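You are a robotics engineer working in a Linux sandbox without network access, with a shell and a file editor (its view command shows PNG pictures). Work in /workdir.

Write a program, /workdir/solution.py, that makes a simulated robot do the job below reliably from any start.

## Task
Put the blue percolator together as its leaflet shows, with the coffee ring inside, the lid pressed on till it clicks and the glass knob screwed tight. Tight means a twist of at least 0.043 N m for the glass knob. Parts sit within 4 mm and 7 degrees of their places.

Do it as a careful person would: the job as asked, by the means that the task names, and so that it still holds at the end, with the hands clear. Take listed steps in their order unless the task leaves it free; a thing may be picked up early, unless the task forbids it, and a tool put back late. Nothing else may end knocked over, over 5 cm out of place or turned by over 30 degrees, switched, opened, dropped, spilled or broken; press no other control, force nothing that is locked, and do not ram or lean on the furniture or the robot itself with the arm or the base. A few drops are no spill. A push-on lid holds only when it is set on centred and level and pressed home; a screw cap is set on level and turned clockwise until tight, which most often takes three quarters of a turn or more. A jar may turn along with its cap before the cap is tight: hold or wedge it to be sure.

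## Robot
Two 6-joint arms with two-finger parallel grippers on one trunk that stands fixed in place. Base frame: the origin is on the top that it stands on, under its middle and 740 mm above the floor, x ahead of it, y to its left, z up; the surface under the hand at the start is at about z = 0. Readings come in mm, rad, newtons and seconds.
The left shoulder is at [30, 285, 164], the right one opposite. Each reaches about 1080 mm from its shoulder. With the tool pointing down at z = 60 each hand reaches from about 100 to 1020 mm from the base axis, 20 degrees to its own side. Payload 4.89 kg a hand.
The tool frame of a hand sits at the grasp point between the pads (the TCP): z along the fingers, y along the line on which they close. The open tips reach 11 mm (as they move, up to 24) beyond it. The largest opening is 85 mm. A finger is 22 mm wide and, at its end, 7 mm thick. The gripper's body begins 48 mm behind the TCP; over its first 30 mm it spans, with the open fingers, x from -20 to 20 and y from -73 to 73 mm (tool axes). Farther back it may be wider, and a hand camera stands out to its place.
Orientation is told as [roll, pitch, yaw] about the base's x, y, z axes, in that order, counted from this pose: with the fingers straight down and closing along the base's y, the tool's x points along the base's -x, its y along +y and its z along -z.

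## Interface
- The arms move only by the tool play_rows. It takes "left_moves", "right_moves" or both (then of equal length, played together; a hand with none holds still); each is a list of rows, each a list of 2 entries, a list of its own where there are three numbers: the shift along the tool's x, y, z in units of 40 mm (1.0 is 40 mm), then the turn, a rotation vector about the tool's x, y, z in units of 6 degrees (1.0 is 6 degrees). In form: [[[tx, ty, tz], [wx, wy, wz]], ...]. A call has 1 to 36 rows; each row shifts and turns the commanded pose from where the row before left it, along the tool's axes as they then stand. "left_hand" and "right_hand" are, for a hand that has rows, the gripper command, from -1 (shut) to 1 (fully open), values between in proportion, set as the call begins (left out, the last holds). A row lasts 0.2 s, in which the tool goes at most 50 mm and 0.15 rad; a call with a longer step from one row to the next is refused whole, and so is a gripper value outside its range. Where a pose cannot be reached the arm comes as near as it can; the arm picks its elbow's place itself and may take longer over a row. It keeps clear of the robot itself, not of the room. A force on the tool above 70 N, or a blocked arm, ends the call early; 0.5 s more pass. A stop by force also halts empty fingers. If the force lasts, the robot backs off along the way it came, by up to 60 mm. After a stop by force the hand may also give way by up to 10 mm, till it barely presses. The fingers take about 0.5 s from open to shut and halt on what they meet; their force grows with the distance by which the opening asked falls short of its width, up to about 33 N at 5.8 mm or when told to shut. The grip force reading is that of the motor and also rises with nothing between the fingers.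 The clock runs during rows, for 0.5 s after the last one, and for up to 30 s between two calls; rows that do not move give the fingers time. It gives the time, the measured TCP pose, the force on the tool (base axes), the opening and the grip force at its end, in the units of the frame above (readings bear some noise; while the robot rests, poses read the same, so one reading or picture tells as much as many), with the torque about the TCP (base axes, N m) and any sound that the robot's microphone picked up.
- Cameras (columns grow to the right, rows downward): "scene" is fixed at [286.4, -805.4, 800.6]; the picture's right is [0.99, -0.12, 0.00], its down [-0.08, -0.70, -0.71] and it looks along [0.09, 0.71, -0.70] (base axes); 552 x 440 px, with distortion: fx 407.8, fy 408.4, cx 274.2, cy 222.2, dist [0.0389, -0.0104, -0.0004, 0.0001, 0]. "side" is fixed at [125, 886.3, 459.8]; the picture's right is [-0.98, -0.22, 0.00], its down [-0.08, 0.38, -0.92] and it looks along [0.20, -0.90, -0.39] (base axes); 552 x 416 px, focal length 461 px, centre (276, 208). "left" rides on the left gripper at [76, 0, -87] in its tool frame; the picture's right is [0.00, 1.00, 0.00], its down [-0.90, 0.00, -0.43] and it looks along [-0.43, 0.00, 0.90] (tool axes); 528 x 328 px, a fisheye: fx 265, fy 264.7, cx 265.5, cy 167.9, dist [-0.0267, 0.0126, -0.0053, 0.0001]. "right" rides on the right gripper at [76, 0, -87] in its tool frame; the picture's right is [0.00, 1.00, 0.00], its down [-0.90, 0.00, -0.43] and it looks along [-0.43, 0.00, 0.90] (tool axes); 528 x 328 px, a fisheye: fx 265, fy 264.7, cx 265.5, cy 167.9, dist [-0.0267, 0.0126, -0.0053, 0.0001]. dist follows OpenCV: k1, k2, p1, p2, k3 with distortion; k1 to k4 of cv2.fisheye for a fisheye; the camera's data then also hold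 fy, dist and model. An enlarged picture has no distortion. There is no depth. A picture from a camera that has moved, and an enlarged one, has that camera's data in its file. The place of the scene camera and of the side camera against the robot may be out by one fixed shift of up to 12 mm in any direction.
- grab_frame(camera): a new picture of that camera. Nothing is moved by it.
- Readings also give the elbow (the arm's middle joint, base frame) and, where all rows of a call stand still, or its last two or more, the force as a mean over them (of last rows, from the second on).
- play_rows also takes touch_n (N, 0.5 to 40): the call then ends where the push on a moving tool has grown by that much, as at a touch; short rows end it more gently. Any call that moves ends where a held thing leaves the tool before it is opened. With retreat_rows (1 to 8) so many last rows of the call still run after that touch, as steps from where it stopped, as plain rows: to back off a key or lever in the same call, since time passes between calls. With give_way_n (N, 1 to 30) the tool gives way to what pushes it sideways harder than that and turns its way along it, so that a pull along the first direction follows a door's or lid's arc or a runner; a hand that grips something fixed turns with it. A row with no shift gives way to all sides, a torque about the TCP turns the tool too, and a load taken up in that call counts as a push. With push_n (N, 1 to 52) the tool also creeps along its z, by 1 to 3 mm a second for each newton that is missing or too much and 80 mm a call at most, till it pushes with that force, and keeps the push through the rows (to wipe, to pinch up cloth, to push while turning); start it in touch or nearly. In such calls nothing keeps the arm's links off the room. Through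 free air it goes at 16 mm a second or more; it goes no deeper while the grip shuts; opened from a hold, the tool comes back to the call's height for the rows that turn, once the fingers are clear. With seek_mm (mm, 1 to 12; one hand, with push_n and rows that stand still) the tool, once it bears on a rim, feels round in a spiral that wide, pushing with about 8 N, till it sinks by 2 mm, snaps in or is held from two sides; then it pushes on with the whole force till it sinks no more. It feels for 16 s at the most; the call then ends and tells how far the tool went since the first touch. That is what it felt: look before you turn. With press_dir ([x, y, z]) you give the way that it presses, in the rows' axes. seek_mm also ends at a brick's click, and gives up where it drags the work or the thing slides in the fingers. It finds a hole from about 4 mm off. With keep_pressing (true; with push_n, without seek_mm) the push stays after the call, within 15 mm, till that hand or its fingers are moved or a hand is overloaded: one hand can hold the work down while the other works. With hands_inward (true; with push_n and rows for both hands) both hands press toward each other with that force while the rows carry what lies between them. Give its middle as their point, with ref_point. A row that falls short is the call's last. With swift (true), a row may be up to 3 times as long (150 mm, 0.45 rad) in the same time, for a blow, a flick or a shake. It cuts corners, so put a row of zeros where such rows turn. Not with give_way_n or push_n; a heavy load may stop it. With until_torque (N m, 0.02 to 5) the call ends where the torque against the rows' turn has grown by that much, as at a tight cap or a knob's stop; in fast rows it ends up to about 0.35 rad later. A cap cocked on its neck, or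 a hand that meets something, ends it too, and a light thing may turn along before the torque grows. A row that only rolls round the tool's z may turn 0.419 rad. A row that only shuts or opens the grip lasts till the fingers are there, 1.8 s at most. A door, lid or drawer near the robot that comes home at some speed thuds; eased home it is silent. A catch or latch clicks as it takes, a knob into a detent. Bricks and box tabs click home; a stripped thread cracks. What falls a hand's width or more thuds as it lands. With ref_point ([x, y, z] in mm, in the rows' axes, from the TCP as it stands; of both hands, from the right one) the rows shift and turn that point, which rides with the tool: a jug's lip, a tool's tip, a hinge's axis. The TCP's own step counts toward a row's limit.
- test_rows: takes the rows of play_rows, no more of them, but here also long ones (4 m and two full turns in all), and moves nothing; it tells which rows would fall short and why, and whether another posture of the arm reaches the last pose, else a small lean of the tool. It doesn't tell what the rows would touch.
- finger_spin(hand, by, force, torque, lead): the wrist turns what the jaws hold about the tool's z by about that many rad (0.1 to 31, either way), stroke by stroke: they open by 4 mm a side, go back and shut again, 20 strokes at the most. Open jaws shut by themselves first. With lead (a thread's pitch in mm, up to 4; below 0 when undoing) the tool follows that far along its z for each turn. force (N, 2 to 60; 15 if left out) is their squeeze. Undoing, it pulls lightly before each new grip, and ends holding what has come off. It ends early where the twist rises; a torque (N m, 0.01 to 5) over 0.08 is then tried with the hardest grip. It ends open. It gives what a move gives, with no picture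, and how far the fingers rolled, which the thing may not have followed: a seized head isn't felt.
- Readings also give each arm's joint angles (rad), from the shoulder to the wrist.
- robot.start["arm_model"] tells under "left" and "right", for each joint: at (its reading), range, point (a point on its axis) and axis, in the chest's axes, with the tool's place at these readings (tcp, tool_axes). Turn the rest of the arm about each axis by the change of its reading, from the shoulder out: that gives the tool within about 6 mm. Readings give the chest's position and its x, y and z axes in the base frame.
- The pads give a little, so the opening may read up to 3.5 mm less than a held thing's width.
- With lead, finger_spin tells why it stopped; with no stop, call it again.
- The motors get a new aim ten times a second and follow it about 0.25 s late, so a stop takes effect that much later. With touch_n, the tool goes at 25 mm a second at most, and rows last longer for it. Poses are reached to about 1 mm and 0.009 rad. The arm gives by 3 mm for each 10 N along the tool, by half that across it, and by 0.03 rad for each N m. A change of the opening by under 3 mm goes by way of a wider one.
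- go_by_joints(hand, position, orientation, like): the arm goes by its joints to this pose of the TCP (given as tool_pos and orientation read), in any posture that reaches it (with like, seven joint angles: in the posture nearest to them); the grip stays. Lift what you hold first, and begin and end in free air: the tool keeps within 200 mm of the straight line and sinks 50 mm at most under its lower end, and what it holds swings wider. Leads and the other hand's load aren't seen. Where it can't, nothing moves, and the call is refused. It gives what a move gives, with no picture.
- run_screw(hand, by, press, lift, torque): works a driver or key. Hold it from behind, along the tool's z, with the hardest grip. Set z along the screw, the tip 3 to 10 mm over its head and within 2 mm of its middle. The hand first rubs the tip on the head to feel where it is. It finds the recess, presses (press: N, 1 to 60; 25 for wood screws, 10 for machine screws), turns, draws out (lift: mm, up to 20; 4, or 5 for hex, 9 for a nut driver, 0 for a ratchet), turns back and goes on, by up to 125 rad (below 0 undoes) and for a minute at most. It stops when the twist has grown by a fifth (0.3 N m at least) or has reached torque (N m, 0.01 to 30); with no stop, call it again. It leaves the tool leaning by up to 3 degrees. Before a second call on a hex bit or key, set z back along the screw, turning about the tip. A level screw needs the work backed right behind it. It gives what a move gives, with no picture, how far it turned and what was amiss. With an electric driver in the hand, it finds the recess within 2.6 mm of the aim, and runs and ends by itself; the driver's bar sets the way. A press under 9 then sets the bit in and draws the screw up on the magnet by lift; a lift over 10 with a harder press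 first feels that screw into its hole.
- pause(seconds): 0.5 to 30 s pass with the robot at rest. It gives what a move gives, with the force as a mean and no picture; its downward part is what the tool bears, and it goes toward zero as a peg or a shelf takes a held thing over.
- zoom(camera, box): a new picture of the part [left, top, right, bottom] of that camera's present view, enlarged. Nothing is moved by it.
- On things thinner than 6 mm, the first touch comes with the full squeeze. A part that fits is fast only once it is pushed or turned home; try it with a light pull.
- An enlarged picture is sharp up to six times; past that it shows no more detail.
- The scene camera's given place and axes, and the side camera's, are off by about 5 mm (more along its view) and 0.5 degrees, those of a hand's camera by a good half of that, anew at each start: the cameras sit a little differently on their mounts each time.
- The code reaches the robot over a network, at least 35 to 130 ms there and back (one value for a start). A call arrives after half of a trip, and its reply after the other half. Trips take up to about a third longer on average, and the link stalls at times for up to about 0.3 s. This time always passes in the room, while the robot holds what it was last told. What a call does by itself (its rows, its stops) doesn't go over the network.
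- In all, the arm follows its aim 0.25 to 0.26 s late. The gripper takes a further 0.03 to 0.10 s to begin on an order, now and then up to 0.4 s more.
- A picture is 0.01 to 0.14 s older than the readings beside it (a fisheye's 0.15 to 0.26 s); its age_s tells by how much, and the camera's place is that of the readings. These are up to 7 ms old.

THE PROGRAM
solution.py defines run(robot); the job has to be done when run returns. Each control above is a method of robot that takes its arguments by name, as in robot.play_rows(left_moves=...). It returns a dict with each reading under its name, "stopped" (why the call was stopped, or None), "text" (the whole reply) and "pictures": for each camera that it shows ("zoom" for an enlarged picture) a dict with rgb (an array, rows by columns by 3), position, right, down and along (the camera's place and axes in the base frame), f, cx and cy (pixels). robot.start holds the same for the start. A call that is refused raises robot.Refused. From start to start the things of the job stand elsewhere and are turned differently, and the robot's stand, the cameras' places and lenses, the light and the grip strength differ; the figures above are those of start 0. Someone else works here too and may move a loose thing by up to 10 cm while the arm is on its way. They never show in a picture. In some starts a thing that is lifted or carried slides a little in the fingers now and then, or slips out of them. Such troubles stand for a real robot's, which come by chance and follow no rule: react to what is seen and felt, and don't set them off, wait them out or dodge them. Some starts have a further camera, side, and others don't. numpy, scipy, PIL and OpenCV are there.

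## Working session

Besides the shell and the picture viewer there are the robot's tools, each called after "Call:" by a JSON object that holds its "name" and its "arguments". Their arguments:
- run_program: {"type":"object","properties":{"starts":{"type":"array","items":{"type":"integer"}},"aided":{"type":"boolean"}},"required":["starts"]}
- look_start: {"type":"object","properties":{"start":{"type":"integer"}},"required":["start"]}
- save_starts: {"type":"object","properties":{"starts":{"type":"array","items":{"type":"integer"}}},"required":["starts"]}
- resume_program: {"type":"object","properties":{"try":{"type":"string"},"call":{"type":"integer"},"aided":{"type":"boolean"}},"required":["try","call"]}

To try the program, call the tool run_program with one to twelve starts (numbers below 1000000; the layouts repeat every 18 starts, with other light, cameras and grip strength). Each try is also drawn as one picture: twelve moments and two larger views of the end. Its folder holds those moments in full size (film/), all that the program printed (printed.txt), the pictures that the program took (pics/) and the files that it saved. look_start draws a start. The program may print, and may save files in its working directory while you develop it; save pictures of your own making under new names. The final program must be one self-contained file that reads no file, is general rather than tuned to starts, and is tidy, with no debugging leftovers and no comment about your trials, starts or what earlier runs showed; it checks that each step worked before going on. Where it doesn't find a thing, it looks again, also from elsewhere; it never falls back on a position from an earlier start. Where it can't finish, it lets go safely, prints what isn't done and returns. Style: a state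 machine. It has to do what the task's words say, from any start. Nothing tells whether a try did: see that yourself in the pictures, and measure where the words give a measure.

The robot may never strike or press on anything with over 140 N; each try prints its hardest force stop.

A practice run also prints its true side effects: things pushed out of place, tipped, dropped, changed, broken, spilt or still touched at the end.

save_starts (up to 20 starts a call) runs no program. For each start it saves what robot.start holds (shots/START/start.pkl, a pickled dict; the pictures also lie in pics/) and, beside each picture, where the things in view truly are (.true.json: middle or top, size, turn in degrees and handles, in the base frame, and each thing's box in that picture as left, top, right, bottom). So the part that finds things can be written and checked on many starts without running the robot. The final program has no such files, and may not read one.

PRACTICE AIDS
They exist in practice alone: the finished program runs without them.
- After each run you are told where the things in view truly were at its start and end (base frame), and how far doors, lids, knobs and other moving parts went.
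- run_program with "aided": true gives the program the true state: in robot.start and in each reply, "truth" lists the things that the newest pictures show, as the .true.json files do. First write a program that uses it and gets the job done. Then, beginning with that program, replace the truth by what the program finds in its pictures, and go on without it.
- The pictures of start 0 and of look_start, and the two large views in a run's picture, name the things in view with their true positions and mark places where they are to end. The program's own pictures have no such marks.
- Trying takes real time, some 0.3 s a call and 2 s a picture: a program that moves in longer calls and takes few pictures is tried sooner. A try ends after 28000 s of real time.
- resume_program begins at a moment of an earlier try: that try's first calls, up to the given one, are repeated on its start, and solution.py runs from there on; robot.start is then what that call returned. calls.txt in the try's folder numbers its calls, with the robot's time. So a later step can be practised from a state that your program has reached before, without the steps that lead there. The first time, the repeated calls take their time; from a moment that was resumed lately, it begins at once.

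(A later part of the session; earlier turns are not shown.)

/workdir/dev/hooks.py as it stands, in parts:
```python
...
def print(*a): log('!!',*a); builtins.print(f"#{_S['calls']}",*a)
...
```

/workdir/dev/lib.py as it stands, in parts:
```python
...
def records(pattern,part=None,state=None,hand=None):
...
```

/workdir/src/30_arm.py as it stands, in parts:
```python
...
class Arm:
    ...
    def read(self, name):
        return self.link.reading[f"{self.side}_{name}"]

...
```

```bash
cd /workdir && cat src/40_cell.py
```

```text
# ---------------------------------------------------------- room to move in

TRUNK = [((0, 0, 0), (0, 0, 900), 22), ((-90, 0, 65), (50, 0, 65), 38), ((0, 0, 0), (0, 0, 20), 58)]
LEAFLET = [((95 + 0.73 * z, -500, z), (95 + 0.73 * z, 500, z), 60) for z in (30, 90, 150, 210)]
SAFE_HEIGHT = 195.0  # over everything on the table
MOST_ROLL = 2.75


@lru_cache
def hand_tree(opening):
    """Points all through the hand, for asking how far something is from it."""
    points = []
    for corners in hand_blocks(opening):
        a, b, c, d = corners[:4]
        lengths = np.linalg.norm([b - a, c - d, d - a, c - b, corners[4] - a], axis=1)
        counts = (np.array([max(lengths[:2]), max(lengths[2:4]), lengths[4]]) / 4).astype(int) + 2
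        face = np.linspace(np.linspace(a, b, counts[0]), np.linspace(d, c, counts[0]), counts[1])
        points.append(np.linspace(face, face + corners[4] - a, counts[2]).reshape(-1, 3))
    return cKDTree(np.concatenate(points), leafsize=32)


def room(arm, pose, opening, obstacles, load=None):
    """The least gap, up to 30 mm, between the arm at this pose and the obstacles (balls x, y, z, radius).

    load is the held part's body and its pose in the tool frame."""
    links = arm.links(pose)
    if links is None or abs(arm.roll(pose)) > MOST_ROLL + 0.15:
        return -np.inf
    high = obstacles[obstacles[:, 2] + obstacles[:, 3] > 70]
    gaps = [30.0] + [(gap_to_rod(high[:, :3], a, b) - high[:, 3] - radius).min() for a, b, radius in links[1:]]
    balls = np.concatenate([obstacles, beads(links[:5])])
    points, radii = carried(np.linalg.inv(pose), balls[:, :3]), balls[:, 3]
    tree, big = hand_tree(round(opening / 3) * 3), radii > 20
    near = np.linalg.norm(points - np.clip(points, tree.mins, tree.maxes), axis=1) - radii < 30
    for group, bound in ((near & big, 130), (near & ~big, 38)):
        gaps.append(np.min(tree.query(points[group], distance_upper_bound=bound)[0] - radii[group], initial=30))
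    if load:
        body, held = load
        axis = carried(held, [UP * 0, UP * body.height])
        gaps.append((gap_to_rod(points[big], *axis) - radii[big]).min() - body.radius + 12)
    return min(gaps)


class Cell:
    """What stands where, and the ways that the arms have among it."""

    def __init__(self, arms):
        self.arms, self.places = arms, {}
        self.far_edge = 0.0  # the farthest that a part has stood; beyond it the leaflet leans back

    def other(self, arm):
        return self.arms[arm is self.arms[0]]

    def obstacles(self, arm, without=(), other_pose=None):
        """The trunk, the other arm, the parts and the leaflet, as balls."""
        other = self.other(arm)
        pose = other.aim if other_pose is None else other_pose
        balls = [beads(TRUNK + (other.links(pose) or []) + [(*carried(pose, [-UP * 100, -UP * 60]), 100)])]
        for part, place in self.places.items():
            self.far_edge = max(self.far_edge, place[0, 3] + part.body.radius)
            if part not in without:
                balls.append(np.pad(carried(place, part.body.skin), ((0, 0), (0, 1))))
        if POT in self.places:
            extras = beads(HANDLE_AND_SPOUT)
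            balls.append(np.c_[carried(self.places[POT], extras[:, :3]), extras[:, 3]])
            balls.append(beads(LEAFLET) + [self.far_edge, 0, 0, 0])
        return np.concatenate(balls)

    def is_free(self, part, place):
        """Whether the part could stand here, clear of the robot's feet and of the other parts."""
        taken = [(arm.base, 75) for arm in self.arms] + [(UP, 50)]
        taken += [(where[:3, 3], other.body.radius) for other, where in self.places.items() if other is not part]
        return all(np.hypot(*(place[:3, 3] - middle)[:2]) > radius + part.body.radius - 6 for middle, radius in taken)

    def route(self, arm, goal, opening, load=None):
        """A clear path to the goal: straight up, across above everything, straight down. None if there is none."""
        def raised(pose, more=0.0):
            lowest = pose[2, 3] - 28 if load is None else carried(pose @ load[1], load[0].skin)[:, 2].min()
            return shifted(pose, UP * (max(0.0, SAFE_HEIGHT - lowest) + more))

        def outward(pose):
            away = (arm.wrist(pose) - arm.base) * [1, 1, 0]
            return shifted(pose, unit(away) * np.clip(420 - np.linalg.norm(away), -150, 150))

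        obstacles = self.obstacles(arm)
        for more, detour in ((0, False), (0, True), (70, False), (70, True)):
            start, end = raised(arm.aim, more), raised(goal, more)
            stops = [start, outward(start), outward(end), end] if detour else [start, end]
            across = [pose for a, b in zip(stops, stops[1:]) for pose in arm.sweep(a, b)]
            least = min(8.0, room(arm, start, opening, obstacles, load) - 1)
            if all(room(arm, pose, opening, obstacles, load) > least for pose in across):
                return arm.line(arm.aim, start) + across + arm.line(end, goal)
        return None

    def parking(self, arm):
        """A pose out of the other arm's way: as far round to its own side as its shoulder has room."""
        obstacles, best = self.obstacles(arm, other_pose=frame([400, -arm.sign * 700, 400], FINGERS_DOWN)), None
        for heading in np.arange(0, 1.3, 0.15):
            axes = turn(UP * arm.sign * heading)
            pose = frame(arm.base * [1, 1, 0] + axes @ [330, -arm.sign * arm.offset, 400], axes @ FINGERS_DOWN)
            if best is not None and room(arm, pose, 85, obstacles) < 15:
                break
            best = pose
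        return best

    def grasps(self, part, usual_arm):
        """The ways to take the part, as (arm, tool pose), the best first."""
        place, opening, options = self.places[part], part.width + part.slack, []
        for arm in self.arms:
            obstacles = self.obstacles(arm, [part], self.parking(self.other(arm)))
            for lean in np.radians([lean for lean in (0, 10, 20, 30, 40, -10, -20) if lean <= part.lean]):
                for yaw in np.radians(np.arange(0, 360, 15)):
                    pose = part.grasp(place, yaw, lean)
                    stretch = np.hypot(*(arm.wrist(pose) - arm.base)[:2])
                    cost = (120 * abs(lean) + 8 * (lean < 0) + 3 * abs(arm.roll(pose)) + 5 * (arm is not usual_arm)
                            + 6 * (not arm.calibrated) + max(0, stretch - 600) / 10 + max(0, 230 - stretch) / 3)
                    if abs(arm.roll(pose)) < MOST_ROLL and arm.links(pose):
                        options.append((cost, arm, pose, obstacles))
        found = []
        for cost, arm, pose, obstacles in sorted(options, key=lambda option: option[0]):
            if len(found) >= 6 and cost > sorted(option[0] for option in found)[5]:
                break
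            gap = np.inf
            for rise in (0, 50, 100, 150, 210):
                gap = gap if gap < 7 else min(gap, room(arm, shifted(pose, UP * rise), opening, obstacles))
            if gap >= 7:
                found.append((cost + 1.5 * max(0, 22 - gap), arm, pose))
        return [(arm, pose) for _, arm, pose in sorted(found, key=lambda option: option[0])]
```

```bash
cd /workdir && sed -n 1,420p src/60_job.py
```

```text
# ------------------------------------------------------------------ the job

SURVEY_STOPS = [[(430, 280), (380, 30), (150, 150)],
                [(330, 460), (480, 130), (260, 60), (230, 280)],
                [(470, 400), (300, 180), (120, 90)]]
CALIBRATION_STOPS = [(-2.4, (0, 0, 85)), (-1.2, (35, 50, 190)), (0.0, (0, -45, 95)),
                     (0.7, (-50, 0, 190)), (1.6, (10, 45, 90)), (2.5, (30, -50, 180))]
FAIR_FIT, CLEAR_FIT, SURE_FIT = 0.33, 0.44, 0.54  # how well a part's edges must agree with a picture's
MOST_SETBACKS = 10                                # for one part
CLEAR_HEIGHT = 260.0                              # of the TCP, over the finished percolator
ROD_TOP = STEM.seat + STEM.body.height
THREAD_DEPTH, THREAD_ANGLE = 6.0, 4 * np.pi
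TWIST = 0.13                                      # N m: three times what counts as tight, to stand out from the noise


def shifts(*vectors):
    """Freedom for a fit: shifts along these vectors."""
    return [[*vector, 0, 0, 0] for vector in vectors]


def sideways(reach):
    return shifts((reach, 0, 0), (0, reach, 0))


class Setback(Exception):
    """A step didn't work. Once the hand is clear the job goes on, in the state named by then if there is one."""

    def __init__(self, why, then=None):
        super().__init__(why)
        self.then = then


class Job:
    """The state machine. Each state is a method that returns the name of the next."""

    def __init__(self, robot):
        self.link = Link(robot)
        self.cell = Cell([Arm(self.link, "left"), Arm(self.link, "right")])
        self.places = self.cell.places
        self.stack = [POT]            # what is assembled
        self.spots = {}               # further places where a part may be
        self.arm = self.cell.arms[0]  # the arm at work
        self.pickup = None            # its pose for taking the next part
        self.home = None              # where that part may stand on the table
        self.held = None              # its pose in the tool frame, while it is held
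        self.turned = 0.0             # how far the knob is turned on
        self.surveys = 0
        self.setbacks = []

    def run(self):
        state = "survey"
        while state != "end":
            try:
                state = getattr(self, state)()
            except (Setback, self.link.robot.Refused) as why:
                print(f"{self.part.name}, {state}: {why}")
                self.setbacks.append(why)
                state = {"give_up": "finish", "finish": "end"}.get(state, "recover" if len(self.setbacks) <= MOST_SETBACKS else "give_up")

    @property
    def part(self):
        """The part whose turn it is."""
        return LEAFLET_ORDER[min(len(self.stack), len(LEAFLET_ORDER) - 1)]

    @property
    def load(self):
        return None if self.held is None else (self.part.body, self.held)

    @property
    def percolator(self):
        """The pot and the parts in it or on it, the one at work included."""
        return [part for part, place in self.places.items() if part is POT or place[2, 3] > 2]

    @property
    def landmark(self):
        """The part that shows best where the percolator stands."""
        return LID if LID in self.percolator else POT

    @property
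    def seat(self):
        return self.seat_of(self.part)

    def seat_of(self, part):
        """The pose in which a part belongs."""
        sunk = THREAD_DEPTH * np.clip(self.turned / THREAD_ANGLE, 0, 1) * (part is KNOB)
        return frame([*self.places[part.guide][:2, 3], part.seat - sunk])

    def top_of(self, parts):
        return max(self.places[part][2, 3] + part.body.height for part in parts)

    @property
    def gripping(self):
        return abs(self.arm.opening - self.part.width) < 3.5

    @property
    def foot_height(self):
        return (self.arm.pose @ self.held)[2, 3]

    # Moving.

    def check(self, stopped=None):
        if self.held is not None and not self.gripping:
            raise Setback("it slipped out of the fingers")
        if stopped:
            raise Setback(stopped)

    def travel(self, goal, opening=None, arm=None, then=()):
        """Go to a pose over the top of everything, if there is a way there and on through the poses in then."""
        arm = arm or self.arm
        path = self.cell.route(arm, goal, max(arm.opening, opening or 0), self.load if arm is self.arm else None)
        if path is None or not arm.reaches(path, then):
            return False
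        self.check(arm.follow(path, opening, rest=2))
        return True

    def park(self, arm):
        goal = self.cell.parking(arm)
        if np.linalg.norm(goal[:3, 3] - arm.aim[:3, 3]) > 20:
            self.travel(goal, arm=arm)

    def lower(self, distance, force=4.0, step=5.0):
        """Go straight down till the hand feels this force. Returns whether it did."""
        stopped = self.arm.move(shifted(self.arm.aim, -UP * distance), step, touch_n=force) if distance > 1 else None
        self.check()
        return stopped is not None

    def rise(self, distance):
        if distance > 0:
            self.check(self.arm.move(shifted(self.arm.aim, UP * distance), 15.0, rest=2))

    def close_on(self, pose):
        """Lower the open fingers round the part, down to this pose, and shut them on it."""
        self.lower(self.arm.aim[2, 3] - pose[2, 3])
        if np.linalg.norm(self.arm.pose[:3, 3] - pose[:3, 3]) > 3.5:
            raise Setback("the fingers didn't get round it")
        self.arm.grip(0)
        if not self.gripping:
            raise Setback("the fingers didn't close on it")

    def let_go(self, wider=14.0):
        """Open the fingers and lift the hand clear."""
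        self.held = None
        self.arm.grip(self.arm.opening + (6.0 if self.arm.opening > 55 else wider))
        self.rise(CLEAR_HEIGHT - self.arm.aim[2, 3])

    def set_down(self):
        """Lower the held part till it rests, and let go."""
        self.lower(self.foot_height + 15)
        self.places[self.part] = frame([*(self.arm.pose @ self.held)[:2, 3], 0.0])
        self.let_go()

    def over_middle(self, height, aside=0.0):
        """The tool's pose that holds the part upright at this height over its seat, or that far aside from the camera."""
        return frame([*self.seat[:2, 3], height], turn(UP * yaw_of(self.arm.aim))) @ frame([aside, 0, 0]) @ np.linalg.inv(self.held)

    def centre(self, height):
        self.check(self.arm.settle(self.over_middle(height), self.held[:3, 3]))

    def holding(self, place, obstacles):
        """The tool's poses that hold the part upright at this place, the roomiest and nearest first."""
        arm = self.arm
        poses = [frame(place[:3, 3], turn(UP * yaw)) @ np.linalg.inv(self.held) for yaw in np.radians(np.arange(0, 360, 15))]
        return sorted((pose for pose in poses if abs(arm.roll(pose)) < MOST_ROLL - 0.2),
                      key=lambda pose: abs(arm.roll(pose) - arm.roll(arm.aim)) - min(12, room(arm, pose, self.part.width + 14, obstacles)))

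    def carry_home(self):
        """Bring the held part over its spot on the table. Returns whether there was a way."""
        return any(self.travel(shifted(pose, UP * 25), then=[pose]) for pose in self.holding(self.home, self.cell.obstacles(self.arm))[:8])

    # Looking.

    def peek(self, axes):
        """The pose with these axes in which the camera looks into the pot, past the fingers and what they hold."""
        camera = self.places[POT][:3, 3] + UP * POT.body.height - 300 * axes[:, 2]
        return frame(camera - axes @ self.arm.mount[:3, 3], axes)

    def in_the_way(self, part):
        """What may hide the part, as (body, pose)."""
        places = {other: self.places[other] for other in self.percolator}
        if self.held is not None:
            places[self.part] = self.arm.pose @ self.held
        return [(other.body, place) for other, place in places.items() if other is not part]

    def close_up(self, part, place, margin):
        points = carried(place, part.body.skin[part.body.skin[:, 2] >= (130 if part is POT else 0)])
        return self.arm.close_up(np.concatenate([points + shift for shift in circle(margin, 4)]))

    def match(self, view, part, place, freedom, least=CLEAR_FIT):
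        """The part's pose near this place in the view, or None if the view doesn't show it there."""
        if view is None:
            return None
        pose, quality = view.fit(part.body, place, freedom, self.in_the_way(part))
        return pose if quality >= (least if self.arm.calibrated else 0.65 * least) else None

    def look(self, part, place, reach=10.0, least=CLEAR_FIT):
        """Look for the part close to this place. Returns the view, and its pose or None."""
        view = self.close_up(part, place, reach + 3)
        return view, self.match(view, part, place, sideways(reach), least)

    def look_around(self, part, reach=10.0):
        """Look for the part where it was, then round about. Returns the view, and its pose or None."""
        last = self.places[part]
        view, place = self.look(part, last, reach)
        if place is None:
            wide = self.arm.picture()
            wide.pose = shifted(wide.pose, -UP * last[2, 3])
            spots = [spot for _, spot in likely_spots([wide], part, last[:2, 3], (170, 170))]
            for spot in [spot for spot in spots if part in self.percolator or self.cell.is_free(part, spot)][:3]:
                view, place = self.look(part, frame([*spot[:2, 3], last[2, 3]], last[:3, :3]))
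                if place is not None:
                    break
        return view, place

    def locate_percolator(self):
        """Update the places of all that is assembled. Returns the view."""
        view, place = self.look_around(self.landmark, 8.0)
        if place is None:
            raise Setback("the pot isn't where it was")
        shift = place[:3, 3] - self.places[self.landmark][:3, 3]
        for part in self.percolator:
            self.places[part] = shifted(self.places[part], shift)
        return view

    def measure_hold(self):
        """Update the part's pose in the fingers, where it may have slid or tipped."""
        part, place = self.part, self.arm.pose @ self.held
        freedom = shifts((0, 0, 9))
        if part is not SPRING:  # too small to show how far off it is
            freedom += shifts((3, 0, 0), (0, 1.5, 0))
        if part is STEM:        # long enough for a slight tilt to matter
            freedom += [[-0.03 * part.tips, 0, 0, 0, 0.03, 0]]
        place = self.match(self.close_up(part, place, 9), part, place, freedom, FAIR_FIT)
        if place is None:
            raise Setback("it sits askew in the fingers", then="put_back")
        self.held = np.linalg.inv(self.arm.pose) @ place

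    # Turning the knob.

    def wrist_range(self):
        """The angles of the wrist, in clockwise order, at which the hand has room over the knob."""
        obstacles = self.cell.obstacles(self.arm, [KNOB])

        def free(rolls):
            return list(takewhile(lambda roll: room(self.arm, self.over_seat(KNOB, roll), 60, obstacles) > 12, rolls))

        steps = np.arange(0.1, MOST_ROLL - 0.1, 0.1)
        return free(steps)[::-1] + [0.0] + free(-steps)

    def over_seat(self, part, roll):
        """The upright hand's pose for holding a part in its seat, at this angle of the wrist."""
        seat = self.seat_of(part)
        return part.grasp(seat, self.arm.heading(frame(seat[:3, 3], FINGERS_DOWN)) + roll, 0.0)

    def take_in_seat(self, part, roll):
        """Shut the upright hand on a part where it sits."""
        above = UP * (self.top_of(self.percolator) - part.seat - part.tips + 10)
        if not self.travel(shifted(self.over_seat(part, roll), above), part.width + part.slack, then=[self.over_seat(part, roll)]):
            raise Setback("no way to it")
        self.locate_percolator()
        self.check(self.arm.settle(shifted(self.over_seat(part, roll), above)))
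        self.close_on(self.over_seat(part, roll))

    def stroke(self, rolls):
        """Turn the knob through these angles, pressing so that the pot stays put. Returns whether its twist ended that."""
        arm, stopped = self.arm, None
        self.take_in_seat(KNOB, rolls[0])
        start, rolls = arm.roll(arm.pose), rolls[:1] * 3 + rolls
        for first in range(0, len(rolls), 18):
            path = [frame(arm.aim[:3, 3], self.over_seat(KNOB, roll)[:3, :3]) for roll in rolls[first:first + 18]]
            stopped = arm.follow(path, push_n=11, until_torque=TWIST)
            if stopped:
                break
        self.turned += start - arm.roll(arm.pose)
        self.places[KNOB] = self.seat
        self.let_go(KNOB.slack)
        if stopped and "torque" not in stopped:
            raise Setback(stopped)
        return stopped is not None

    # States.

    def survey(self):
        """Look over the whole table with both hands and note where each loose part is likeliest."""
        if self.surveys == len(SURVEY_STOPS):
            self.setbacks.append(Setback("it isn't to be found where a hand can take it"))
            return "give_up"
        stops, views = SURVEY_STOPS[self.surveys], []
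        self.surveys += 1
        for arm in self.cell.arms:
            other = self.cell.other(arm)
            if POT in self.places:
                self.park(other)
            else:
                self.travel(frame([430, other.sign * 286, 400], FINGERS_DOWN), arm=other)
            camera_down = hand_axes(0, np.arctan2(-arm.mount[0, 2], arm.mount[2, 2]))
            for x, y in stops:
                if self.travel(frame([x, arm.sign * y, 460] - camera_down @ arm.mount[:3, 3], camera_down), 85, arm):
                    views.append(arm.picture())
        sought = [part for part in LEAFLET_ORDER if part not in self.stack or len(self.stack) == 1]
        self.spots = {part: likely_spots(views, part) if views else [] for part in sought}
        for part in sought:
            self.places.pop(part, None)
        for _, part, spot in sorted(((score, part, spot) for part in sought for score, spot in self.spots[part]), key=lambda s: -s[0]):
            if part not in self.places and self.cell.is_free(part, spot):
                self.places[part] = with_handle(views, spot) if part is POT else spot
        return "choose"

    def choose(self):
        """Choose the arm and its pose for taking the part, and bring the hand over it."""
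        part = self.part
        if POT not in self.places or part not in self.places:
            return "survey"
        ways, failed = self.cell.grasps(part, self.arm), len(self.setbacks)
        for arm, pose in ways[failed:] + ways[:failed]:
            self.arm, self.pickup = arm, pose
            self.park(self.cell.other(arm))
            if not arm.calibrated:
                return "calibrate"
            hover = shifted(pose, UP * max(90.0, 225 - pose[2, 3]))
            if self.travel(hover, 85, then=[between(hover, pose, 0.5), pose]):
                return "find"
        return "look_elsewhere"

    def calibrate(self):
        """Find how the hand's camera sits on its mount, by views of the percolator's rim from all round."""
        arm, landmark, views, middles = self.arm, self.landmark, [], []
        radius, height = landmark.marks[0]
        for roll, spot in CALIBRATION_STOPS:
            middle = self.places[landmark][:3, 3] + UP * height
            axes = hand_axes(arm.heading(frame(middle, FINGERS_DOWN)) + roll)
            if any(self.travel(frame(middle - axes @ np.multiply(spot, [side, side, 1]), axes), 85) for side in (1, -1)):
                views.append(self.locate_percolator())
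                middles.append(self.places[landmark][:3, 3] + UP * height)
        if len(views) < 4:
            raise Setback("too few views of the rim", then="survey")
        correction, misfit = camera_correction(views, middles, radius)
        if misfit > 0.4:
            raise Setback("the views of the rim don't agree")
        arm.correction, arm.calibrated = correction, True
        self.locate_percolator()
        return "choose"

    def find(self):
        """From above, see that the part is there, or where it has gone."""
        part = self.part
        _, place = self.look_around(part)
        if place is None:
            return "look_elsewhere"
        shift, self.places[part] = place[:3, 3] - self.places[part][:3, 3], place
        self.pickup = shifted(self.pickup, shift)
        return "approach" if np.linalg.norm(shift) < 8 else "choose"

    def look_elsewhere(self):
        """Try the part's next likeliest place, or survey anew."""
        part = self.part
        tried = self.places.pop(part)
        self.spots[part] = [(score, spot) for score, spot in self.spots.get(part, [])[:4] if score > 0.2
                            and np.linalg.norm(spot[:3, 3] - tried[:3, 3]) > 30 and self.cell.is_free(part, spot)]
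        if not self.spots[part]:
            return "survey"
        self.places[part] = self.spots[part].pop(0)[1]
        return "choose"

    def approach(self):
        """Bring the fingertips just over the part and line them up by a close look."""
        part, arm = self.part, self.arm
        above = UP * (part.body.height - part.tips + 15)
        self.check(arm.move(shifted(self.pickup, above), 20.0, opening=85, rest=2))
        _, place = self.look(part, self.places[part], 5.0)
        if place is None:
            raise Setback("it isn't where it was", then="choose")
        self.pickup, self.places[part] = shifted(self.pickup, place[:3, 3] - self.places[part][:3, 3]), place
        self.check(arm.settle(shifted(self.pickup, above), opening=part.width + part.slack))
        return "grasp"

    def grasp(self):
        """Take the part and lift it."""
        part, arm = self.part, self.arm
        self.close_on(self.pickup)
        place = frame(self.places.pop(part)[:3, 3], turn(UP * yaw_of(arm.pose)))
        self.held = np.linalg.inv(arm.pose) @ place
        self.held[1, 3] = 0.0
        self.surveys, self.turned = 0, 0.0
        self.link.clicked &= part is KNOB
        self.home = place if place[2, 3] < 2 else self.home
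        self.rise(25)
        return "carry" if self.home is place else "put_back"

    def carry(self):
        """Carry the part to where the camera sees the percolator past it, and measure where the part is to go."""
        part, arm = self.part, self.arm
        obstacles = self.cell.obstacles(arm, [STEM, SPRING, RING, SPREADER, LID])
        poses = [pose for pose in self.holding(shifted(self.seat, UP * part.drop), obstacles)
                 if room(arm, self.peek(pose[:3, :3]), part.width, obstacles, self.load) > 10]
        if not any(self.travel(self.peek(pose[:3, :3]), then=[shifted(pose, UP * 120), pose]) for pose in poses[:8]):
            raise Setback("no way to the pot", then="put_back")
        view = self.locate_percolator()
        if part.guide is not self.landmark:
            place = self.match(view, part.guide, self.places[part.guide], sideways(3), FAIR_FIT)
            if place is None:
                raise Setback(f"the {part.guide.name} doesn't show in the pot")
            self.places[part.guide] = place
        return "align"

    def align(self):
        """Measure the part in the fingers, and hold it upright and centred just over its way in."""
        arm, entry = self.arm, self.top_of(self.stack)
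        high = self.over_middle(entry + 35, 15.0 * (self.part is LID))
        beside = frame([*high[:2, 3], max(arm.aim[2, 3] - 40, high[2, 3])], high[:3, :3])
        self.check(arm.follow(arm.line(arm.aim, beside) + arm.line(beside, high, 20.0), rest=2))
        self.measure_hold()
        if self.look(self.landmark, self.places[self.landmark], 2.0, FAIR_FIT)[1] is None:
            raise Setback("the pot isn't where it was", then="carry")
        self.centre(entry + 8)
        return "insert"

    def insert(self):
        """Lower the part by touch, to its seat or to where it slides on alone, and let it go."""
        part = self.part
        touched = self.lower(self.foot_height - part.seat - (part.drop or 14))
```

```bash
cd /workdir && sed -n 421,900p src/60_job.py
```

```text
        if not touched and not part.drop:
            if part.guide is POT:  # no rod keeps it centred on its way down
                self.centre(self.foot_height)
            touched = self.lower(24, 2.5, 1.5)
        short = self.foot_height - part.seat
        if not (short < 50 if part.drop else touched and -6 < short < (11 if part is LID else 6)):
            raise Setback(f"it stopped {short:.0f} mm from its seat")
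        if part is LID and short < 3.5:
            return "press"
        self.rise(5 if touched and part.drop else 0)
        self.places[part] = self.seat
        self.let_go()
        return "verify"

    def verify(self):
        """See that the part sits where the leaflet shows it, if need be from further sides."""
        part, arm = self.part, self.arm
        fastened = self.turned > 0 or (part is LID and self.link.clicked)
        least = CLEAR_FIT if fastened else SURE_FIT
        arm.grip(85)
        _, place = self.look(part, self.seat, 4.0, least)
        heading = arm.heading(frame(self.seat[:3, 3], FINGERS_DOWN))
        for roll in (0.8, -0.8):
            if place is None and self.travel(shifted(self.peek(hand_axes(heading + roll)), -UP * 70)):
                _, place = self.look(part, self.seat, 8.0, least)
        if place is None:
            self.places.pop(part, None)
            raise Setback("it doesn't show in its seat", then="survey")
        off_centre, self.places[part] = np.linalg.norm(place[:3, 3] - self.seat[:3, 3]), place
        if off_centre > (2.0 if part is STEM else 3.0) and not (part.drop or fastened):
            raise Setback("it sits off centre", then="choose")
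        return {LID: "press", KNOB: "screw"}.get(part, "advance")

    def press(self):
        """Press the lid home by its collar till it clicks."""
        part, arm = self.part, self.arm
        if self.held is None:
            self.take_in_seat(LID, arm.roll(arm.aim))
        for force, lift in ((20.0, 0), (32.0, 4), (32.0, 0)):
            self.lower(20, force, 1.0)
            self.rise(0.3 * arm.read("ft_force")[2])
            if self.link.clicked:
                self.places[LID] = self.seat_of(LID)
                self.let_go()
                return "advance" if part is LID else "screw"
            self.rise(lift)
        if part is LID and self.held is None:
            self.held = np.linalg.inv(arm.pose) @ frame(self.places.pop(LID)[:3, 3], turn(UP * yaw_of(arm.pose)))
        raise Setback("the lid didn't click", then="put_back" if part is LID else "press")

    def screw(self):
        """Turn the knob clockwise in strokes till it is tight, and try that with a fresh grip."""
        rolls, tight = self.wrist_range(), False
        while self.link.clicked and not tight and self.turned < 2.5 * THREAD_ANGLE:
            tight = self.stroke(rolls) and self.stroke(list(np.linspace(rolls[0], rolls[0] - 0.6, 19)))
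        if not self.link.clicked:
            raise Setback("the lid popped up", then="press")
        return "advance" if tight and self.turned > 0.7 * THREAD_ANGLE else "unscrew"

    def unscrew(self):
        """Turn a knob that binds, or won't take, off its thread again."""
        rolls = self.wrist_range()[::-1]
        self.turned = min(self.turned, THREAD_ANGLE)
        while self.turned > -0.5:
            if self.stroke(rolls[:int(10 * self.turned) + 10]):
                self.setbacks.append(Setback("it turns neither on nor off"))
                return "give_up"
        self.turned = 0.0
        raise Setback("it didn't go tight on its thread", then="choose")

    def advance(self):
        """Count the part as done."""
        self.stack.append(self.part)
        self.setbacks, self.surveys = [], 0
        return "finish" if KNOB in self.stack else "choose"

    def put_back(self):
        """Stand the part on the table, to take it anew."""
        if not self.carry_home():
            raise Setback("no way to put it back", then="carry")
        self.set_down()
        return "choose"

    def recover(self):
        """Lift the hand clear, with the part if it still holds it, and take up the job where it now stands."""
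        arm, part, then = self.arm, self.part, getattr(self.setbacks[-1], "then", None)
        for each in self.cell.arms:
            each.aim = each.pose
        if self.held is not None and self.gripping:
            self.rise(SAFE_HEIGHT + 5 - self.foot_height)
            return then or ("carry" if len(self.setbacks) % 2 else "put_back")
        if self.held is not None:
            over_pot = np.hypot(*((arm.pose @ self.held) - self.seat)[:2, 3]) < POT.body.radius
            self.places.update({part: self.seat} if over_pot else {})
            then = None
        self.let_go(8.0)
        return then or ("verify" if part in self.percolator else "choose")

    def give_up(self):
        """Say what isn't done, and stand what is held on the table."""
        print(f"Not done: {', '.join(part.name for part in LEAFLET_ORDER if part not in self.stack)}. "
              f"The {self.part.name}: {self.setbacks[-1]}.")
        if self.held is not None and self.gripping:
            self.carry_home()
            self.set_down()
        return "finish"

    def finish(self):
        """Leave the hands open and clear."""
        self.let_go()
        self.rise(CLEAR_HEIGHT + 70 - self.arm.aim[2, 3])
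        return "end"


def run(robot):
    Job(robot).run()
```

```bash
cd /workdir && ls runs | tail -15 && cat dev/lib.py && cat runs/026*38*/log.txt | head -80
```

```text
024_start41
024_start47
024_start48
025_start38
026_start38
026_start39
026_start42
026_start44
026_start45
026_start46
026_start49
026_start50
026_start51
026_start52
026_start53
import sys,os,json,pickle,glob,time
import numpy as np,cv2
os.chdir('/workdir')
for f in sorted(glob.glob('src/[0-5]*.py')): exec(compile(open(f).read(),f,'exec'))
NAMES={'pot':'enamel percolator pot','stem':'pump stem','spring':'basket spring','basket':'coffee basket','ring':'coffee filter ring','spreader':'spreader plate','lid':'percolator lid','knob':'glass knob'}
P=dict(zip(NAMES,LEAFLET_ORDER)); KEY={p:n for n,p in P.items()}; BODIES={n:p.body for n,p in P.items()}
def load(path):
    d=json.load(open(path[:-4]+'.json'))
    d={k:(np.array(v) if isinstance(v,list) else v) for k,v in d.items()}
    d['rgb']=cv2.imread(path)[:,:,::-1].copy(); return d
def true_place(T,name):
    t=T.get(NAMES[name])
    if t is None: return None
    c=np.array(t['centre'],float)
    if name=='pot': y=np.radians(t['yaw']); c[:2]-=13.5*np.array([np.cos(y),np.sin(y)])
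    c[2]=t['foot_top_z'][0]; return c
def overlay(view,body,pose,scale=1,col=(0,255,0),im=None):
    if im is None: im=cv2.resize(np.ascontiguousarray(view.lens['rgb'][:,:,::-1]),None,fx=scale,fy=scale,interpolation=cv2.INTER_CUBIC)
    eye=carried(np.linalg.inv(pose),view.pose[:3,3]); p,w=body.edges(eye)
    for u,v in view.project(carried(pose,p)):
        cv2.circle(im,(int(((u+.5)*scale-.5)*16),int(((v+.5)*scale-.5)*16)),14,col,-1,cv2.LINE_AA,4)
    return im
def montage(ims,cols,out='tmp/m.png',labels=None,scale=1):
    ims=[cv2.resize(i,None,fx=scale,fy=scale,interpolation=cv2.INTER_AREA) if scale!=1 else i for i in ims]
    h=max(i.shape[0] for i in ims); w=max(i.shape[1] for i in ims)
    M=np.zeros(((len(ims)+cols-1)//cols*h,cols*w,3),np.uint8)
    for k,i in enumerate(ims):
        r,c=divmod(k,cols); M[r*h:r*h+i.shape[0],c*w:c*w+i.shape[1]]=i
        if labels: cv2.putText(M,str(labels[k]),(c*w+3,r*h+12),0,0.42,(0,255,255),1)
    cv2.imwrite(out,M)
BYNAME={p.name:p for p in LEAFLET_ORDER}
def pictures(d):
    calls=[int(l.split()[0]) for l in open(d+'/calls.txt') if l.split()[-1] in ('zoom','grab_frame')]
    fs=sorted([f for f in glob.glob(d+'/pics/*.png') if '/000_' not in f],key=lambda f:int(os.path.basename(f).split('_')[0]))
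    return dict(zip(calls,fs))
def records(pattern,part=None,state=None,hand=None):
    out=[]
    for f in sorted(glob.glob(f'runs/{pattern}/rec.pkl')):
        d=os.path.dirname(f); files=pictures(d)
        for r in pickle.load(open(f,'rb')):
            if part and r['part']!=P[part].name: continue
            if state and r['state'] not in state: continue
            if hand is not None and r['hand']!=hand: continue
            r['run']=d[5:]; r['file']=files[r['call']]; out.append(r)
    return out
def view_of(r):
    v=View(load(r['file']),np.eye(4),r['tool'],r['opening']); v.pose=r['cam']; return v
def others_of(r): return [(BYNAME[n].body,w) for n,w in r['others']]
def show(r,pose=None,body=None,gamma=0.8):
    v=view_of(r); body=body or BYNAME[r['part']].body; pose=r['pose'] if pose is None else pose
    im=((np.ascontiguousarray(v.lens['rgb'][:,:,::-1])/255.)**gamma*255).astype(np.uint8)
    p,a=v.edges(body,pose,others_of(r))
    if len(p):
      for u,w in v.project(carried(pose,p)): cv2.circle(im,(int(u*16),int(w*16)),14,(0,255,0),-1,cv2.LINE_AA,4)
    return im
MOUNT=None
def survey_views(d,first=0,count=6):
    """the wide pictures of a try, as Views"""
    global MOUNT
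    if MOUNT is None:
        class R: start=pickle.load(open('shots/0/start.pkl','rb'))
        MOUNT=Arm(Link(R),'left').mount
    fs=[f for c,f in sorted(pictures(d).items()) if 'zoom' not in f][first:first+count]
    out=[]
    for f in fs:
        p=load(f); out.append(View(p,np.eye(4),camera_pose(p)@np.linalg.inv(MOUNT),85.0))
    return out
def layout(s):
    T={}
    for f in glob.glob(f'shots/{s%18}/pics/*.true.json'):
        for t in json.load(open(f))['things']: T[t['name']]=t
    if s%18==13: T['basket spring']=dict(centre=[116,160,8],foot_top_z=[0,16])
    return T
#0 t=0 survey pump stem
    pot [286. -54.] [0.45] true [284. -54.   0.] tilt 0 (162, 162.0)
    pump stem [244. 358.] [0.34, 0.14, 0.14] true [247. 361.   0.] tilt 0 
    spring [200. 178.] [0.36, 0.28, 0.19] true [201. 181.   0.] tilt 0 
    basket [386. 322.] [0.36, 0.33, 0.14] true [387. 326.   0.] tilt 0 
    coffee ring [382. 150.] [0.44, 0.14, 0.1] true [382. 151.   0.] tilt 0 
    spreader plate [ 230. -316.] [0.32, 0.18, 0.13] true [ 228. -311.    0.] tilt 0 
    lid [ 326. -492.] [0.55] true [ 324. -491.    0.] tilt 0 
    glass knob [430. -86.] [0.56, 0.14, 0.12] true [431. -86.   0.] tilt 0 
    cpu 19
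#22 t=25 choose pump stem
#24 t=49 calibrate pump stem
   #27 fit pot q=0.63 moved=[-2.1, 2.5, 0.0] tilt=0.0 err=[0.1, 2.7, 0.0] true tilt 0
   #30 fit pot q=0.67 moved=[-1.3, -1.7, 0.0] tilt=0.0 err=[-1.2, 1.0, 0.0] true tilt 0
   #33 fit pot q=0.65 moved=[0.6, -4.7, 0.0] tilt=0.0 err=[-0.7, -3.6, 0.0] true tilt 0
   #36 fit pot q=0.63 moved=[2.5, 0.8, 0.0] tilt=0.0 err=[1.8, -2.9, 0.0] true tilt 0
   #39 fit pot q=0.59 moved=[1.0, 1.4, 0.0] tilt=0.0 err=[2.8, -1.5, 0.0] true tilt 0
   #42 fit pot q=0.70 moved=[1.6, 2.8, 0.0] tilt=0.0 err=[4.4, 1.3, 0.0] true tilt 0
   correction [ 3.58 -0.99  1.11] [-0.02 -0.24  0.51] misfit 0.117
   #43 fit pot q=0.72 moved=[-3.3, -1.2, 0.0] tilt=0.0 err=[1.1, 0.1, 0.0] true tilt 0
#43 t=75 choose pump stem
    left lean 0 roll 0.6
#45 t=81 find pump stem
   #46 fit pump stem q=0.71 moved=[3.1, 2.5, 0.0] tilt=0.0 err=[0.1, -0.5, 0.0] true tilt 0
#46 t=81 approach pump stem
   #48 fit pump stem q=0.68 moved=[-0.1, -0.2, 0.0] tilt=0.0 err=[0.0, -0.7, 0.0] true tilt 0
#49 t=85 grasp pump stem
   #50 p=[246.8, 359.3, 148.0] F=[-0.4, 0.3, -0.4] Tz=-0.01 w=32.1 None 
#52 t=91 carry pump stem
   #55 fit pot q=0.80 moved=[0.4, -0.1, 0.0] tilt=0.0 err=[1.5, 0.0, 0.0] true tilt 0
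#55 t=97 align pump stem
   #57 fit pump stem in hand q=0.37 moved=[-1.4, -0.4, -9.1] tilt=0.2 err=[-1.8, 0.3, 20.7] true tilt 0
   #58 fit pot q=0.70 moved=[0.2, -0.3, 0.0] tilt=0.0 err=[1.6, -0.3, 0.0] true tilt 0
#60 t=102 insert pump stem
   #61 p=[285.2, -54.3, 182.2] F=[-1.1, -0.6, 1.6] Tz=0.02 w=7.7 row 27 (left hand): TOUCH as was asked; the comman 
!! pump stem, insert: it stopped 21 mm from its seat
#61 t=109 recover pump stem
#62 t=112 carry pump stem
   #65 fit pot q=0.80 moved=[0.0, -0.3, 0.0] tilt=0.0 err=[1.5, -0.3, 0.0] true tilt 0
#65 t=114 align pump stem
   #67 fit pump stem in hand q=0.75 moved=[1.5, -0.6, -17.8] tilt=1.0 err=[-0.1, -0.8, 3.4] true tilt 0
   #68 fit pot q=0.68 moved=[0.2, -0.2, 0.0] tilt=0.0 err=[1.7, -0.5, 0.0] true tilt 0
#70 t=120 insert pump stem
   #71 p=[285.3, -54.3, 301.3] F=[-0.1, 0.3, 0.1] Tz=0.02 w=0.2 row 7 (left hand): the held thing left the tool; t thud
!! pump stem, insert: it slipped out of the fingers
#71 t=122 recover pump stem
#72 t=124 verify pump stem
   #74 fit pump stem q=0.28 NO moved=[-0.9, -1.4, 0.0] tilt=0.0 err=[0.4, -0.9, 1.0] true tilt 5
   #77 fit pump stem q=0.34 NO moved=[4.6, 3.9, 0.0] tilt=0.0 err=[6.0, 4.4, 1.0] true tilt 5
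   #80 fit pump stem q=0.35 NO moved=[4.6, 3.8, 0.0] tilt=0.0 err=[6.0, 4.3, 1.0] true tilt 5
!! pump stem, verify: it doesn't show in its seat
#80 t=133 recover pump stem
#81 t=135 survey pump stem
    pot [284. -54.] [0.26] true [284. -54.   0.] tilt 0 (162, 162.0)
    pump stem [596.  40.] [0.14, 0.12, 0.11] true [284. -55.   3.] tilt 5 
    spring [200. 180.] [0.43, 0.27, 0.22] true [201. 181.   0.] tilt 0 
    basket [388. 324.] [0.39, 0.19, 0.14] true [387. 326.   0.] tilt 0 
    coffee ring [382. 152.] [0.4, 0.14, 0.13] true [382. 151.   0.] tilt 0 
    spreader plate [ 226. -314.] [0.27, 0.18, 0.13] true [ 228. -311.    0.] tilt 0 
    lid [ 322. -492.] [0.56] true [ 324. -491.    0.] tilt 0 
    glass knob [430. -86.] [0.54, 0.09, 0.09] true [431. -86.   0.] tilt 0 
    cpu 18
#101 t=163 choose pump stem
    left lean 0 roll 0.4
#105 t=193 find pump stem
   #106 fit pump stem q=0.07 NO moved=[-3.0, -2.4, 0.0] tilt=0.0 err=[309.0, 92.6, -3.0] true tilt 5
   #108 fit pump stem q=0.06 NO moved=[-0.6, 2.5, 0.0] tilt=0.0 err=[269.4, -62.5, -3.0] true tilt 5
#108 t=193 look_elsewhere pump stem
#108 t=193 survey pump stem
    pot [286. -52.] [0.37] true [284. -54.   0.] tilt 0 (162, 162.0)
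    pump stem [190.  40.] [0.15, 0.11, 0.09] true [284. -55.   3.] tilt 5 
    spring [200. 178.] [0.38, 0.29, 0.27] true [201. 181.   0.] tilt 0 
    basket [386. 326.] [0.3, 0.26, 0.11] true [387. 326.   0.] tilt 0 
    coffee ring [382. 152.] [0.41, 0.13, 0.12] true [382. 151.   0.] tilt 0 
    spreader plate [ 228. -314.] [0.37, 0.15, 0.12] true [ 228. -311.    0.] tilt 0 
    lid [ 324. -494.] [0.59] true [ 324. -491.    0.] tilt 0 
    glass knob [432. -86.] [0.44, 0.11, 0.1] true [431. -86.   0.] tilt 0 
    cpu 23
#134 t=229 choose pump stem
    left lean 0 roll -0.4
```

```bash
cd /workdir && python3 - <<'P'
exec(open('dev/lib.py').read())
# all slides seen in hand
for r in records('0[12]*',hand=True):
    if r['truth'] is None: continue
    dz=r['truth'][2]-r['place'][2,3]
    if abs(dz)>2.5: print(r['run'],r['call'],r['state'],r['part'],round(dz,1),'q',round(r['q'],2),'err',(r['pose'][:3,3]-r['truth']).round(1),r['tilt'])
P
grep -h "slipped\|didn't close" runs/0[12]*/log.txt | sort | uniq -c; grep -l "slipped" runs/0[12]*/log.txt
```

```text
      1 !! coffee ring, carry: it slipped out of the fingers
      1 !! coffee ring, grasp: it slipped out of the fingers
      2 !! lid, carry: it slipped out of the fingers
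      1 !! lid, insert: it slipped out of the fingers
      1 !! pump stem, insert: it slipped out of the fingers
runs/021_start37/log.txt
runs/021_start47/log.txt
runs/022_start38/log.txt
runs/023_start44/log.txt
runs/024_start38/log.txt
runs/026_start38/log.txtTraceback (most recent call last):
  File "<stdin>", line 3, in <module>
  File "<string>", line 44, in records
KeyError: 259
```

```bash
cd /workdir && grep -n -B3 -A25 "calibrate" runs/026_start42/log.txt | sed -n 1,70p | cut -c1-200; echo ------; grep -n "test_rows" runs/026_start51/log.txt | head -20 | cut -c1-200; echo -----; grep -n -B12 -A6 "didn't get round" runs/026_start46/log.txt | cut -c1-200
```

```text
9-    glass knob [322.  36.] [0.53, 0.12, 0.09] true [325.  38.   0.] tilt 0 
10-    cpu 19
11-#22 t=25 choose pump stem
12:#24 t=50 calibrate pump stem
13-   test_rows: left hand would fall short: row 10 (row 10: the arm would meet the other arm; short by 34.0 mm and 0.192 rad; no clear p
14-   test_rows: left hand would fall short: row 10 (row 10: the arm would meet the other arm; short by 34.0 mm and 0.192 rad; no clear p
15-   test_rows: left hand would fall short: row 10 (row 10: the arm would meet the other arm; short by 7.0 mm and 0.035 rad; no clear po
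16-   #30 fit pot q=0.41 moved=[-1.3, 5.0, 0.0] tilt=0.0 err=[-1.9, 2.4, 0.0] true tilt 0
17-   test_rows: left hand would fall short: row 4, 5, 6, 7, 8 (row 4: the arm would meet the other arm; short by 15.0 mm and 0.105 rad; 
18-   test_rows: left hand would fall short: row 3, 4, 5, 6, 7, 8 (row 3: the arm would meet the other arm; short by 6.0 mm and 0.192 rad
19-   #35 fit pot q=0.38 moved=[-1.2, -6.2, 0.0] tilt=0.0 err=[-3.1, -3.7, 0.0] true tilt 0
20-   #38 fit pot q=0.46 moved=[3.0, -3.7, 0.0] tilt=0.0 err=[-0.1, -7.4, 0.0] true tilt 0
21:!! pump stem, calibrate: too few views of the rim
22-#38 t=65 recover pump stem
23-#39 t=67 survey pump stem
24-    pot [ 186. -134.] [0.51] true [ 187. -131.    0.] tilt 0 (6, 6.0)
25-    pump stem [324. 168.] [0.42, 0.13, 0.12] true [323. 170.   0.] tilt 0 
26-    spring [188. 192.] [0.42, 0.26, 0.23] true [195. 199.   0.] tilt 0 
27-    basket [454. 128.] [0.34, 0.29, 0.13] true [450. 130.   0.] tilt 0 
28-    coffee ring [352. 274.] [0.42, 0.16, 0.12] true [356. 279.   0.] tilt 0 
29-    spreader plate [180.  96.] [0.4, 0.17, 0.11] true [179.  98.   0.] tilt 0 
30-    lid [ 452. -254.] [0.54, 0.09] true [ 455. -248.    0.] tilt 0 
31-    glass knob [322.  34.] [0.57, 0.13, 0.11] true [325.  38.   0.] tilt 0 
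32-    cpu 24
33-#65 t=104 choose pump stem
34:#67 t=132 calibrate pump stem
35-   test_rows: left hand would fall short: row 10 (row 10: the arm would meet the other arm; short by 34.0 mm and 0.122 rad; no clear p
36-   test_rows: left hand would fall short: row 10 (row 10: the arm would meet the other arm; short by 34.0 mm and 0.122 rad; no clear p
37-   test_rows: left hand would fall short: row 9 (row 9: the arm would meet the other arm; short by 6.0 mm and 0.017 rad; no clear post
38-   #73 fit pot q=0.42 moved=[-1.4, 4.9, 0.0] tilt=0.0 err=[-2.0, 2.3, 0.0] true tilt 0
39-   test_rows: left hand would fall short: row 4, 5, 6, 7, 8 (row 4: the arm would meet the other arm; short by 15.0 mm and 0.105 rad; 
40-   test_rows: left hand would fall short: row 3, 4, 5, 6, 7, 8 (row 3: the arm would meet the other arm; short by 6.0 mm and 0.157 rad
41-   #78 fit pot q=0.37 moved=[-1.5, -6.1, 0.0] tilt=0.0 err=[-3.5, -3.8, 0.0] true tilt 0
42-   #81 fit pot q=0.49 moved=[3.3, -3.9, 0.0] tilt=0.0 err=[-0.2, -7.7, 0.0] true tilt 0
43:!! pump stem, calibrate: too few views of the rim
44-#81 t=152 recover pump stem
45-#82 t=154 survey pump stem
46-    pot [ 186. -134.] [0.43] true [ 187. -131.    0.] tilt 0 (6, 6.0)
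47-    pump stem [326. 168.] [0.36, 0.13, 0.12] true [323. 170.   0.] tilt 0 
48-    spring [198. 202.] [0.3, 0.24, 0.23] true [195. 199.   0.] tilt 0 
49-    basket [452. 128.] [0.33, 0.3, 0.19] true [450. 130.   0.] tilt 0 
50-    coffee ring [350. 276.] [0.46, 0.15, 0.12] true [356. 279.   0.] tilt 0 
51-    spreader plate [180.  96.] [0.4, 0.15, 0.13] true [179.  98.   0.] tilt 0 
52-    lid [ 456. -250.] [0.55] true [ 455. -248.    0.] tilt 0 
53-    glass knob [320.  32.] [0.46, 0.11, 0.1] true [325.  38.   0.] tilt 0 
54-    cpu 19
55-#102 t=184 choose pump stem
56:#104 t=208 calibrate pump stem
57-   test_rows: left hand would fall short: row 10 (row 10: the arm would meet the other arm; short by 35.0 mm and 0.14 rad; no clear po
58-   test_rows: left hand would fall short: row 10 (row 10: the arm would meet the other arm; short by 35.0 mm and 0.14 rad; no clear po
59-   test_rows: left hand would fall short: row 9 (row 9: the arm would meet the other arm; short by 7.0 mm and 0.017 rad; no clear post
60-   #110 fit pot q=0.41 moved=[-1.6, 5.4, 0.0] tilt=0.0 err=[-2.1, 2.8, 0.0] true tilt 0
61-   test_rows: left hand would fall short: row 3, 4, 5, 6, 7, 8 (row 3: the arm would meet the other arm; short by 4.0 mm and 0.035 rad
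62-   test_rows: left hand would fall short: row 3, 4, 5, 6, 7, 8 (row 3: the arm would meet the other arm; short by 6.0 mm and 0.192 rad
63-   #115 fit pot q=0.38 moved=[-0.9, -6.9, 0.0] tilt=0.0 err=[-3.1, -4.1, 0.0] true tilt 0
64-   #118 fit pot q=0.47 moved=[2.9, -3.3, 0.0] tilt=0.0 err=[-0.2, -7.5, 0.0] true tilt 0
65:!! pump stem, calibrate: too few views of the rim
66-#118 t=228 recover pump stem
67-#119 t=230 survey pump stem
68-    pot [ 186. -139.] [0.43] true [ 187. -131.    0.] tilt 0 (6, 6.0)
69-    pump stem [326. 168.] [0.36, 0.13, 0.12] true [323. 170.   0.] tilt 0 
70-    spring [198. 202.] [0.3, 0.24, 0.23] true [195. 199.   0.] tilt 0 
71-    basket [452. 128.] [0.33, 0.3, 0.19] true [450. 130.   0.] tilt 0 
72-    coffee ring [350. 276.] [0.46, 0.15, 0.12] true [356. 279.   0.] tilt 0 
73-    spreader plate [180.  96.] [0.4, 0.15, 0.13] true [179.  98.   0.] tilt 0 
74-    lid [ 456. -250.] [0.55] true [ 455. -248.    0.] tilt 0 
75-    glass knob [320.  32.] [0.46, 0.11, 0.1] true [325.  38.   0.] tilt 0 
76-#119 t=230 give_up pump stem
77-!! Not done: pump stem, spring, basket, coffee ring, spreader plate, lid, glass knob. The pump stem: it isn't to be found where a hand can take it.
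78-#119 t=230 finish pump stem
------
133:   test_rows: right hand would fall short: row 8, 9 (row 8: the arm would meet the robot's body; short by 5.0 mm and 0.0 rad; another 
134:   test_rows: right hand would fall short: row 9 (row 9: the arm would meet the robot's body; short by 83.0 mm and 0.0 rad; another po
135:   test_rows: right hand would fall short: row 9 (row 9: the arm would meet the robot's body; short by 82.0 mm and 0.0 rad; another po
136:   test_rows: right hand would fall short: row 10, 11 (row 10: the arm would meet the robot's body; short by 8.0 mm and 0.0 rad; anoth
137:   test_rows: right hand would fall short: row 11, 12 (row 11: the arm would meet the robot's body; short by 9.0 mm and 0.0 rad; anoth
138:   test_rows: right hand would fall short: row 9, 10 (row 9: the arm would meet the robot's body; short by 7.0 mm and 0.0 rad; another
144:   test_rows: right hand would fall short: row 7, 8 (row 7: the arm would meet the robot's body; short by 13.0 mm and 0.0 rad; another
145:   test_rows: right hand would fall short: row 7, 8 (row 7: the arm would meet the robot's body; short by 7.0 mm and 0.0 rad; no clear
146:   test_rows: right hand would fall short: row 7, 8 (row 7: the arm would meet the robot's body; short by 8.0 mm and 0.0 rad; another 
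147:   test_rows: right hand would fall short: row 8, 9 (row 8: the arm would meet the robot's body; short by 8.0 mm and 0.0 rad; another 
148:   test_rows: right hand would fall short: row 9, 10 (row 9: the arm would meet the robot's body; short by 9.0 mm and 0.0 rad; another
149:   test_rows: right hand would fall short: row 10, 11 (row 10: the arm would meet the robot's body; short by 37.0 mm and 0.0 rad; anot
156:   test_rows: right hand would fall short: row 10, 11 (row 10: the arm would meet the robot's body; short by 8.0 mm and 0.0 rad; anoth
157:   test_rows: right hand would fall short: row 8 (row 8: the arm would meet the robot's body; short by 88.0 mm and 0.0 rad; another po
158:   test_rows: right hand would fall short: row 9, 10 (row 9: the arm would meet the robot's body; short by 4.0 mm and 0.0 rad; another
159:   test_rows: right hand would fall short: row 8, 9 (row 8: the arm would meet the robot's body; short by 4.0 mm and 0.0 rad; another 
160:   test_rows: right hand would fall short: row 9, 10 (row 9: the arm would meet the robot's body; short by 5.0 mm and 0.0 rad; another
161:   test_rows: right hand would fall short: row 12 (row 12: the arm would meet the robot's body; short by 83.0 mm and 0.0 rad; another 
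167:   test_rows: right hand would fall short: row 7, 8 (row 7: the arm would meet the robot's body; short by 15.0 mm and 0.0 rad; another
168:   test_rows: right hand would fall short: row 9 (row 9: the arm would meet the robot's body; short by 88.0 mm and 0.0 rad; no clear p
-----
36-   #68 p=[365.7, 148.9, 151.8] F=[-0.2, -1.2, 1.1] Tz=-0.01 w=8.3 row 11 (left hand): TOUCH as was asked; the comman 
37-#70 t=114 verify pump stem
38-   #72 fit pump stem q=0.85 moved=[-0.2, 0.0, 0.0] tilt=0.0 err=[-1.3, -0.8, 0.0] true tilt 0
39-#72 t=116 advance pump stem
40-#72 t=116 choose spring
41-    left lean 0 roll 0.0
42-#74 t=119 find spring
43-   #75 fit spring q=0.61 moved=[3.1, -3.5, 0.0] tilt=0.0 err=[-0.9, -0.5, 0.0] true tilt 0
44-#75 t=119 approach spring
45-   #77 fit spring q=0.57 moved=[0.3, 0.6, 0.0] tilt=0.0 err=[-0.6, 0.1, 0.0] true tilt 0
46-#80 t=126 grasp spring
47-   #81 p=[318.7, -34.1, 23.3] F=[-0.1, -0.3, 0.2] Tz=-0.01 w=39.5 None 
48:!! spring, grasp: the fingers didn't get round it
49-#81 t=128 recover spring
50-#83 t=134 choose spring
51-    left lean 0 roll -0.3
52-#85 t=136 find spring
53-   #86 fit spring q=0.63 moved=[-0.1, -0.4, 0.0] tilt=0.0 err=[-0.7, -0.4, 0.0] true tilt 0
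54-#86 t=136 approach spring
```

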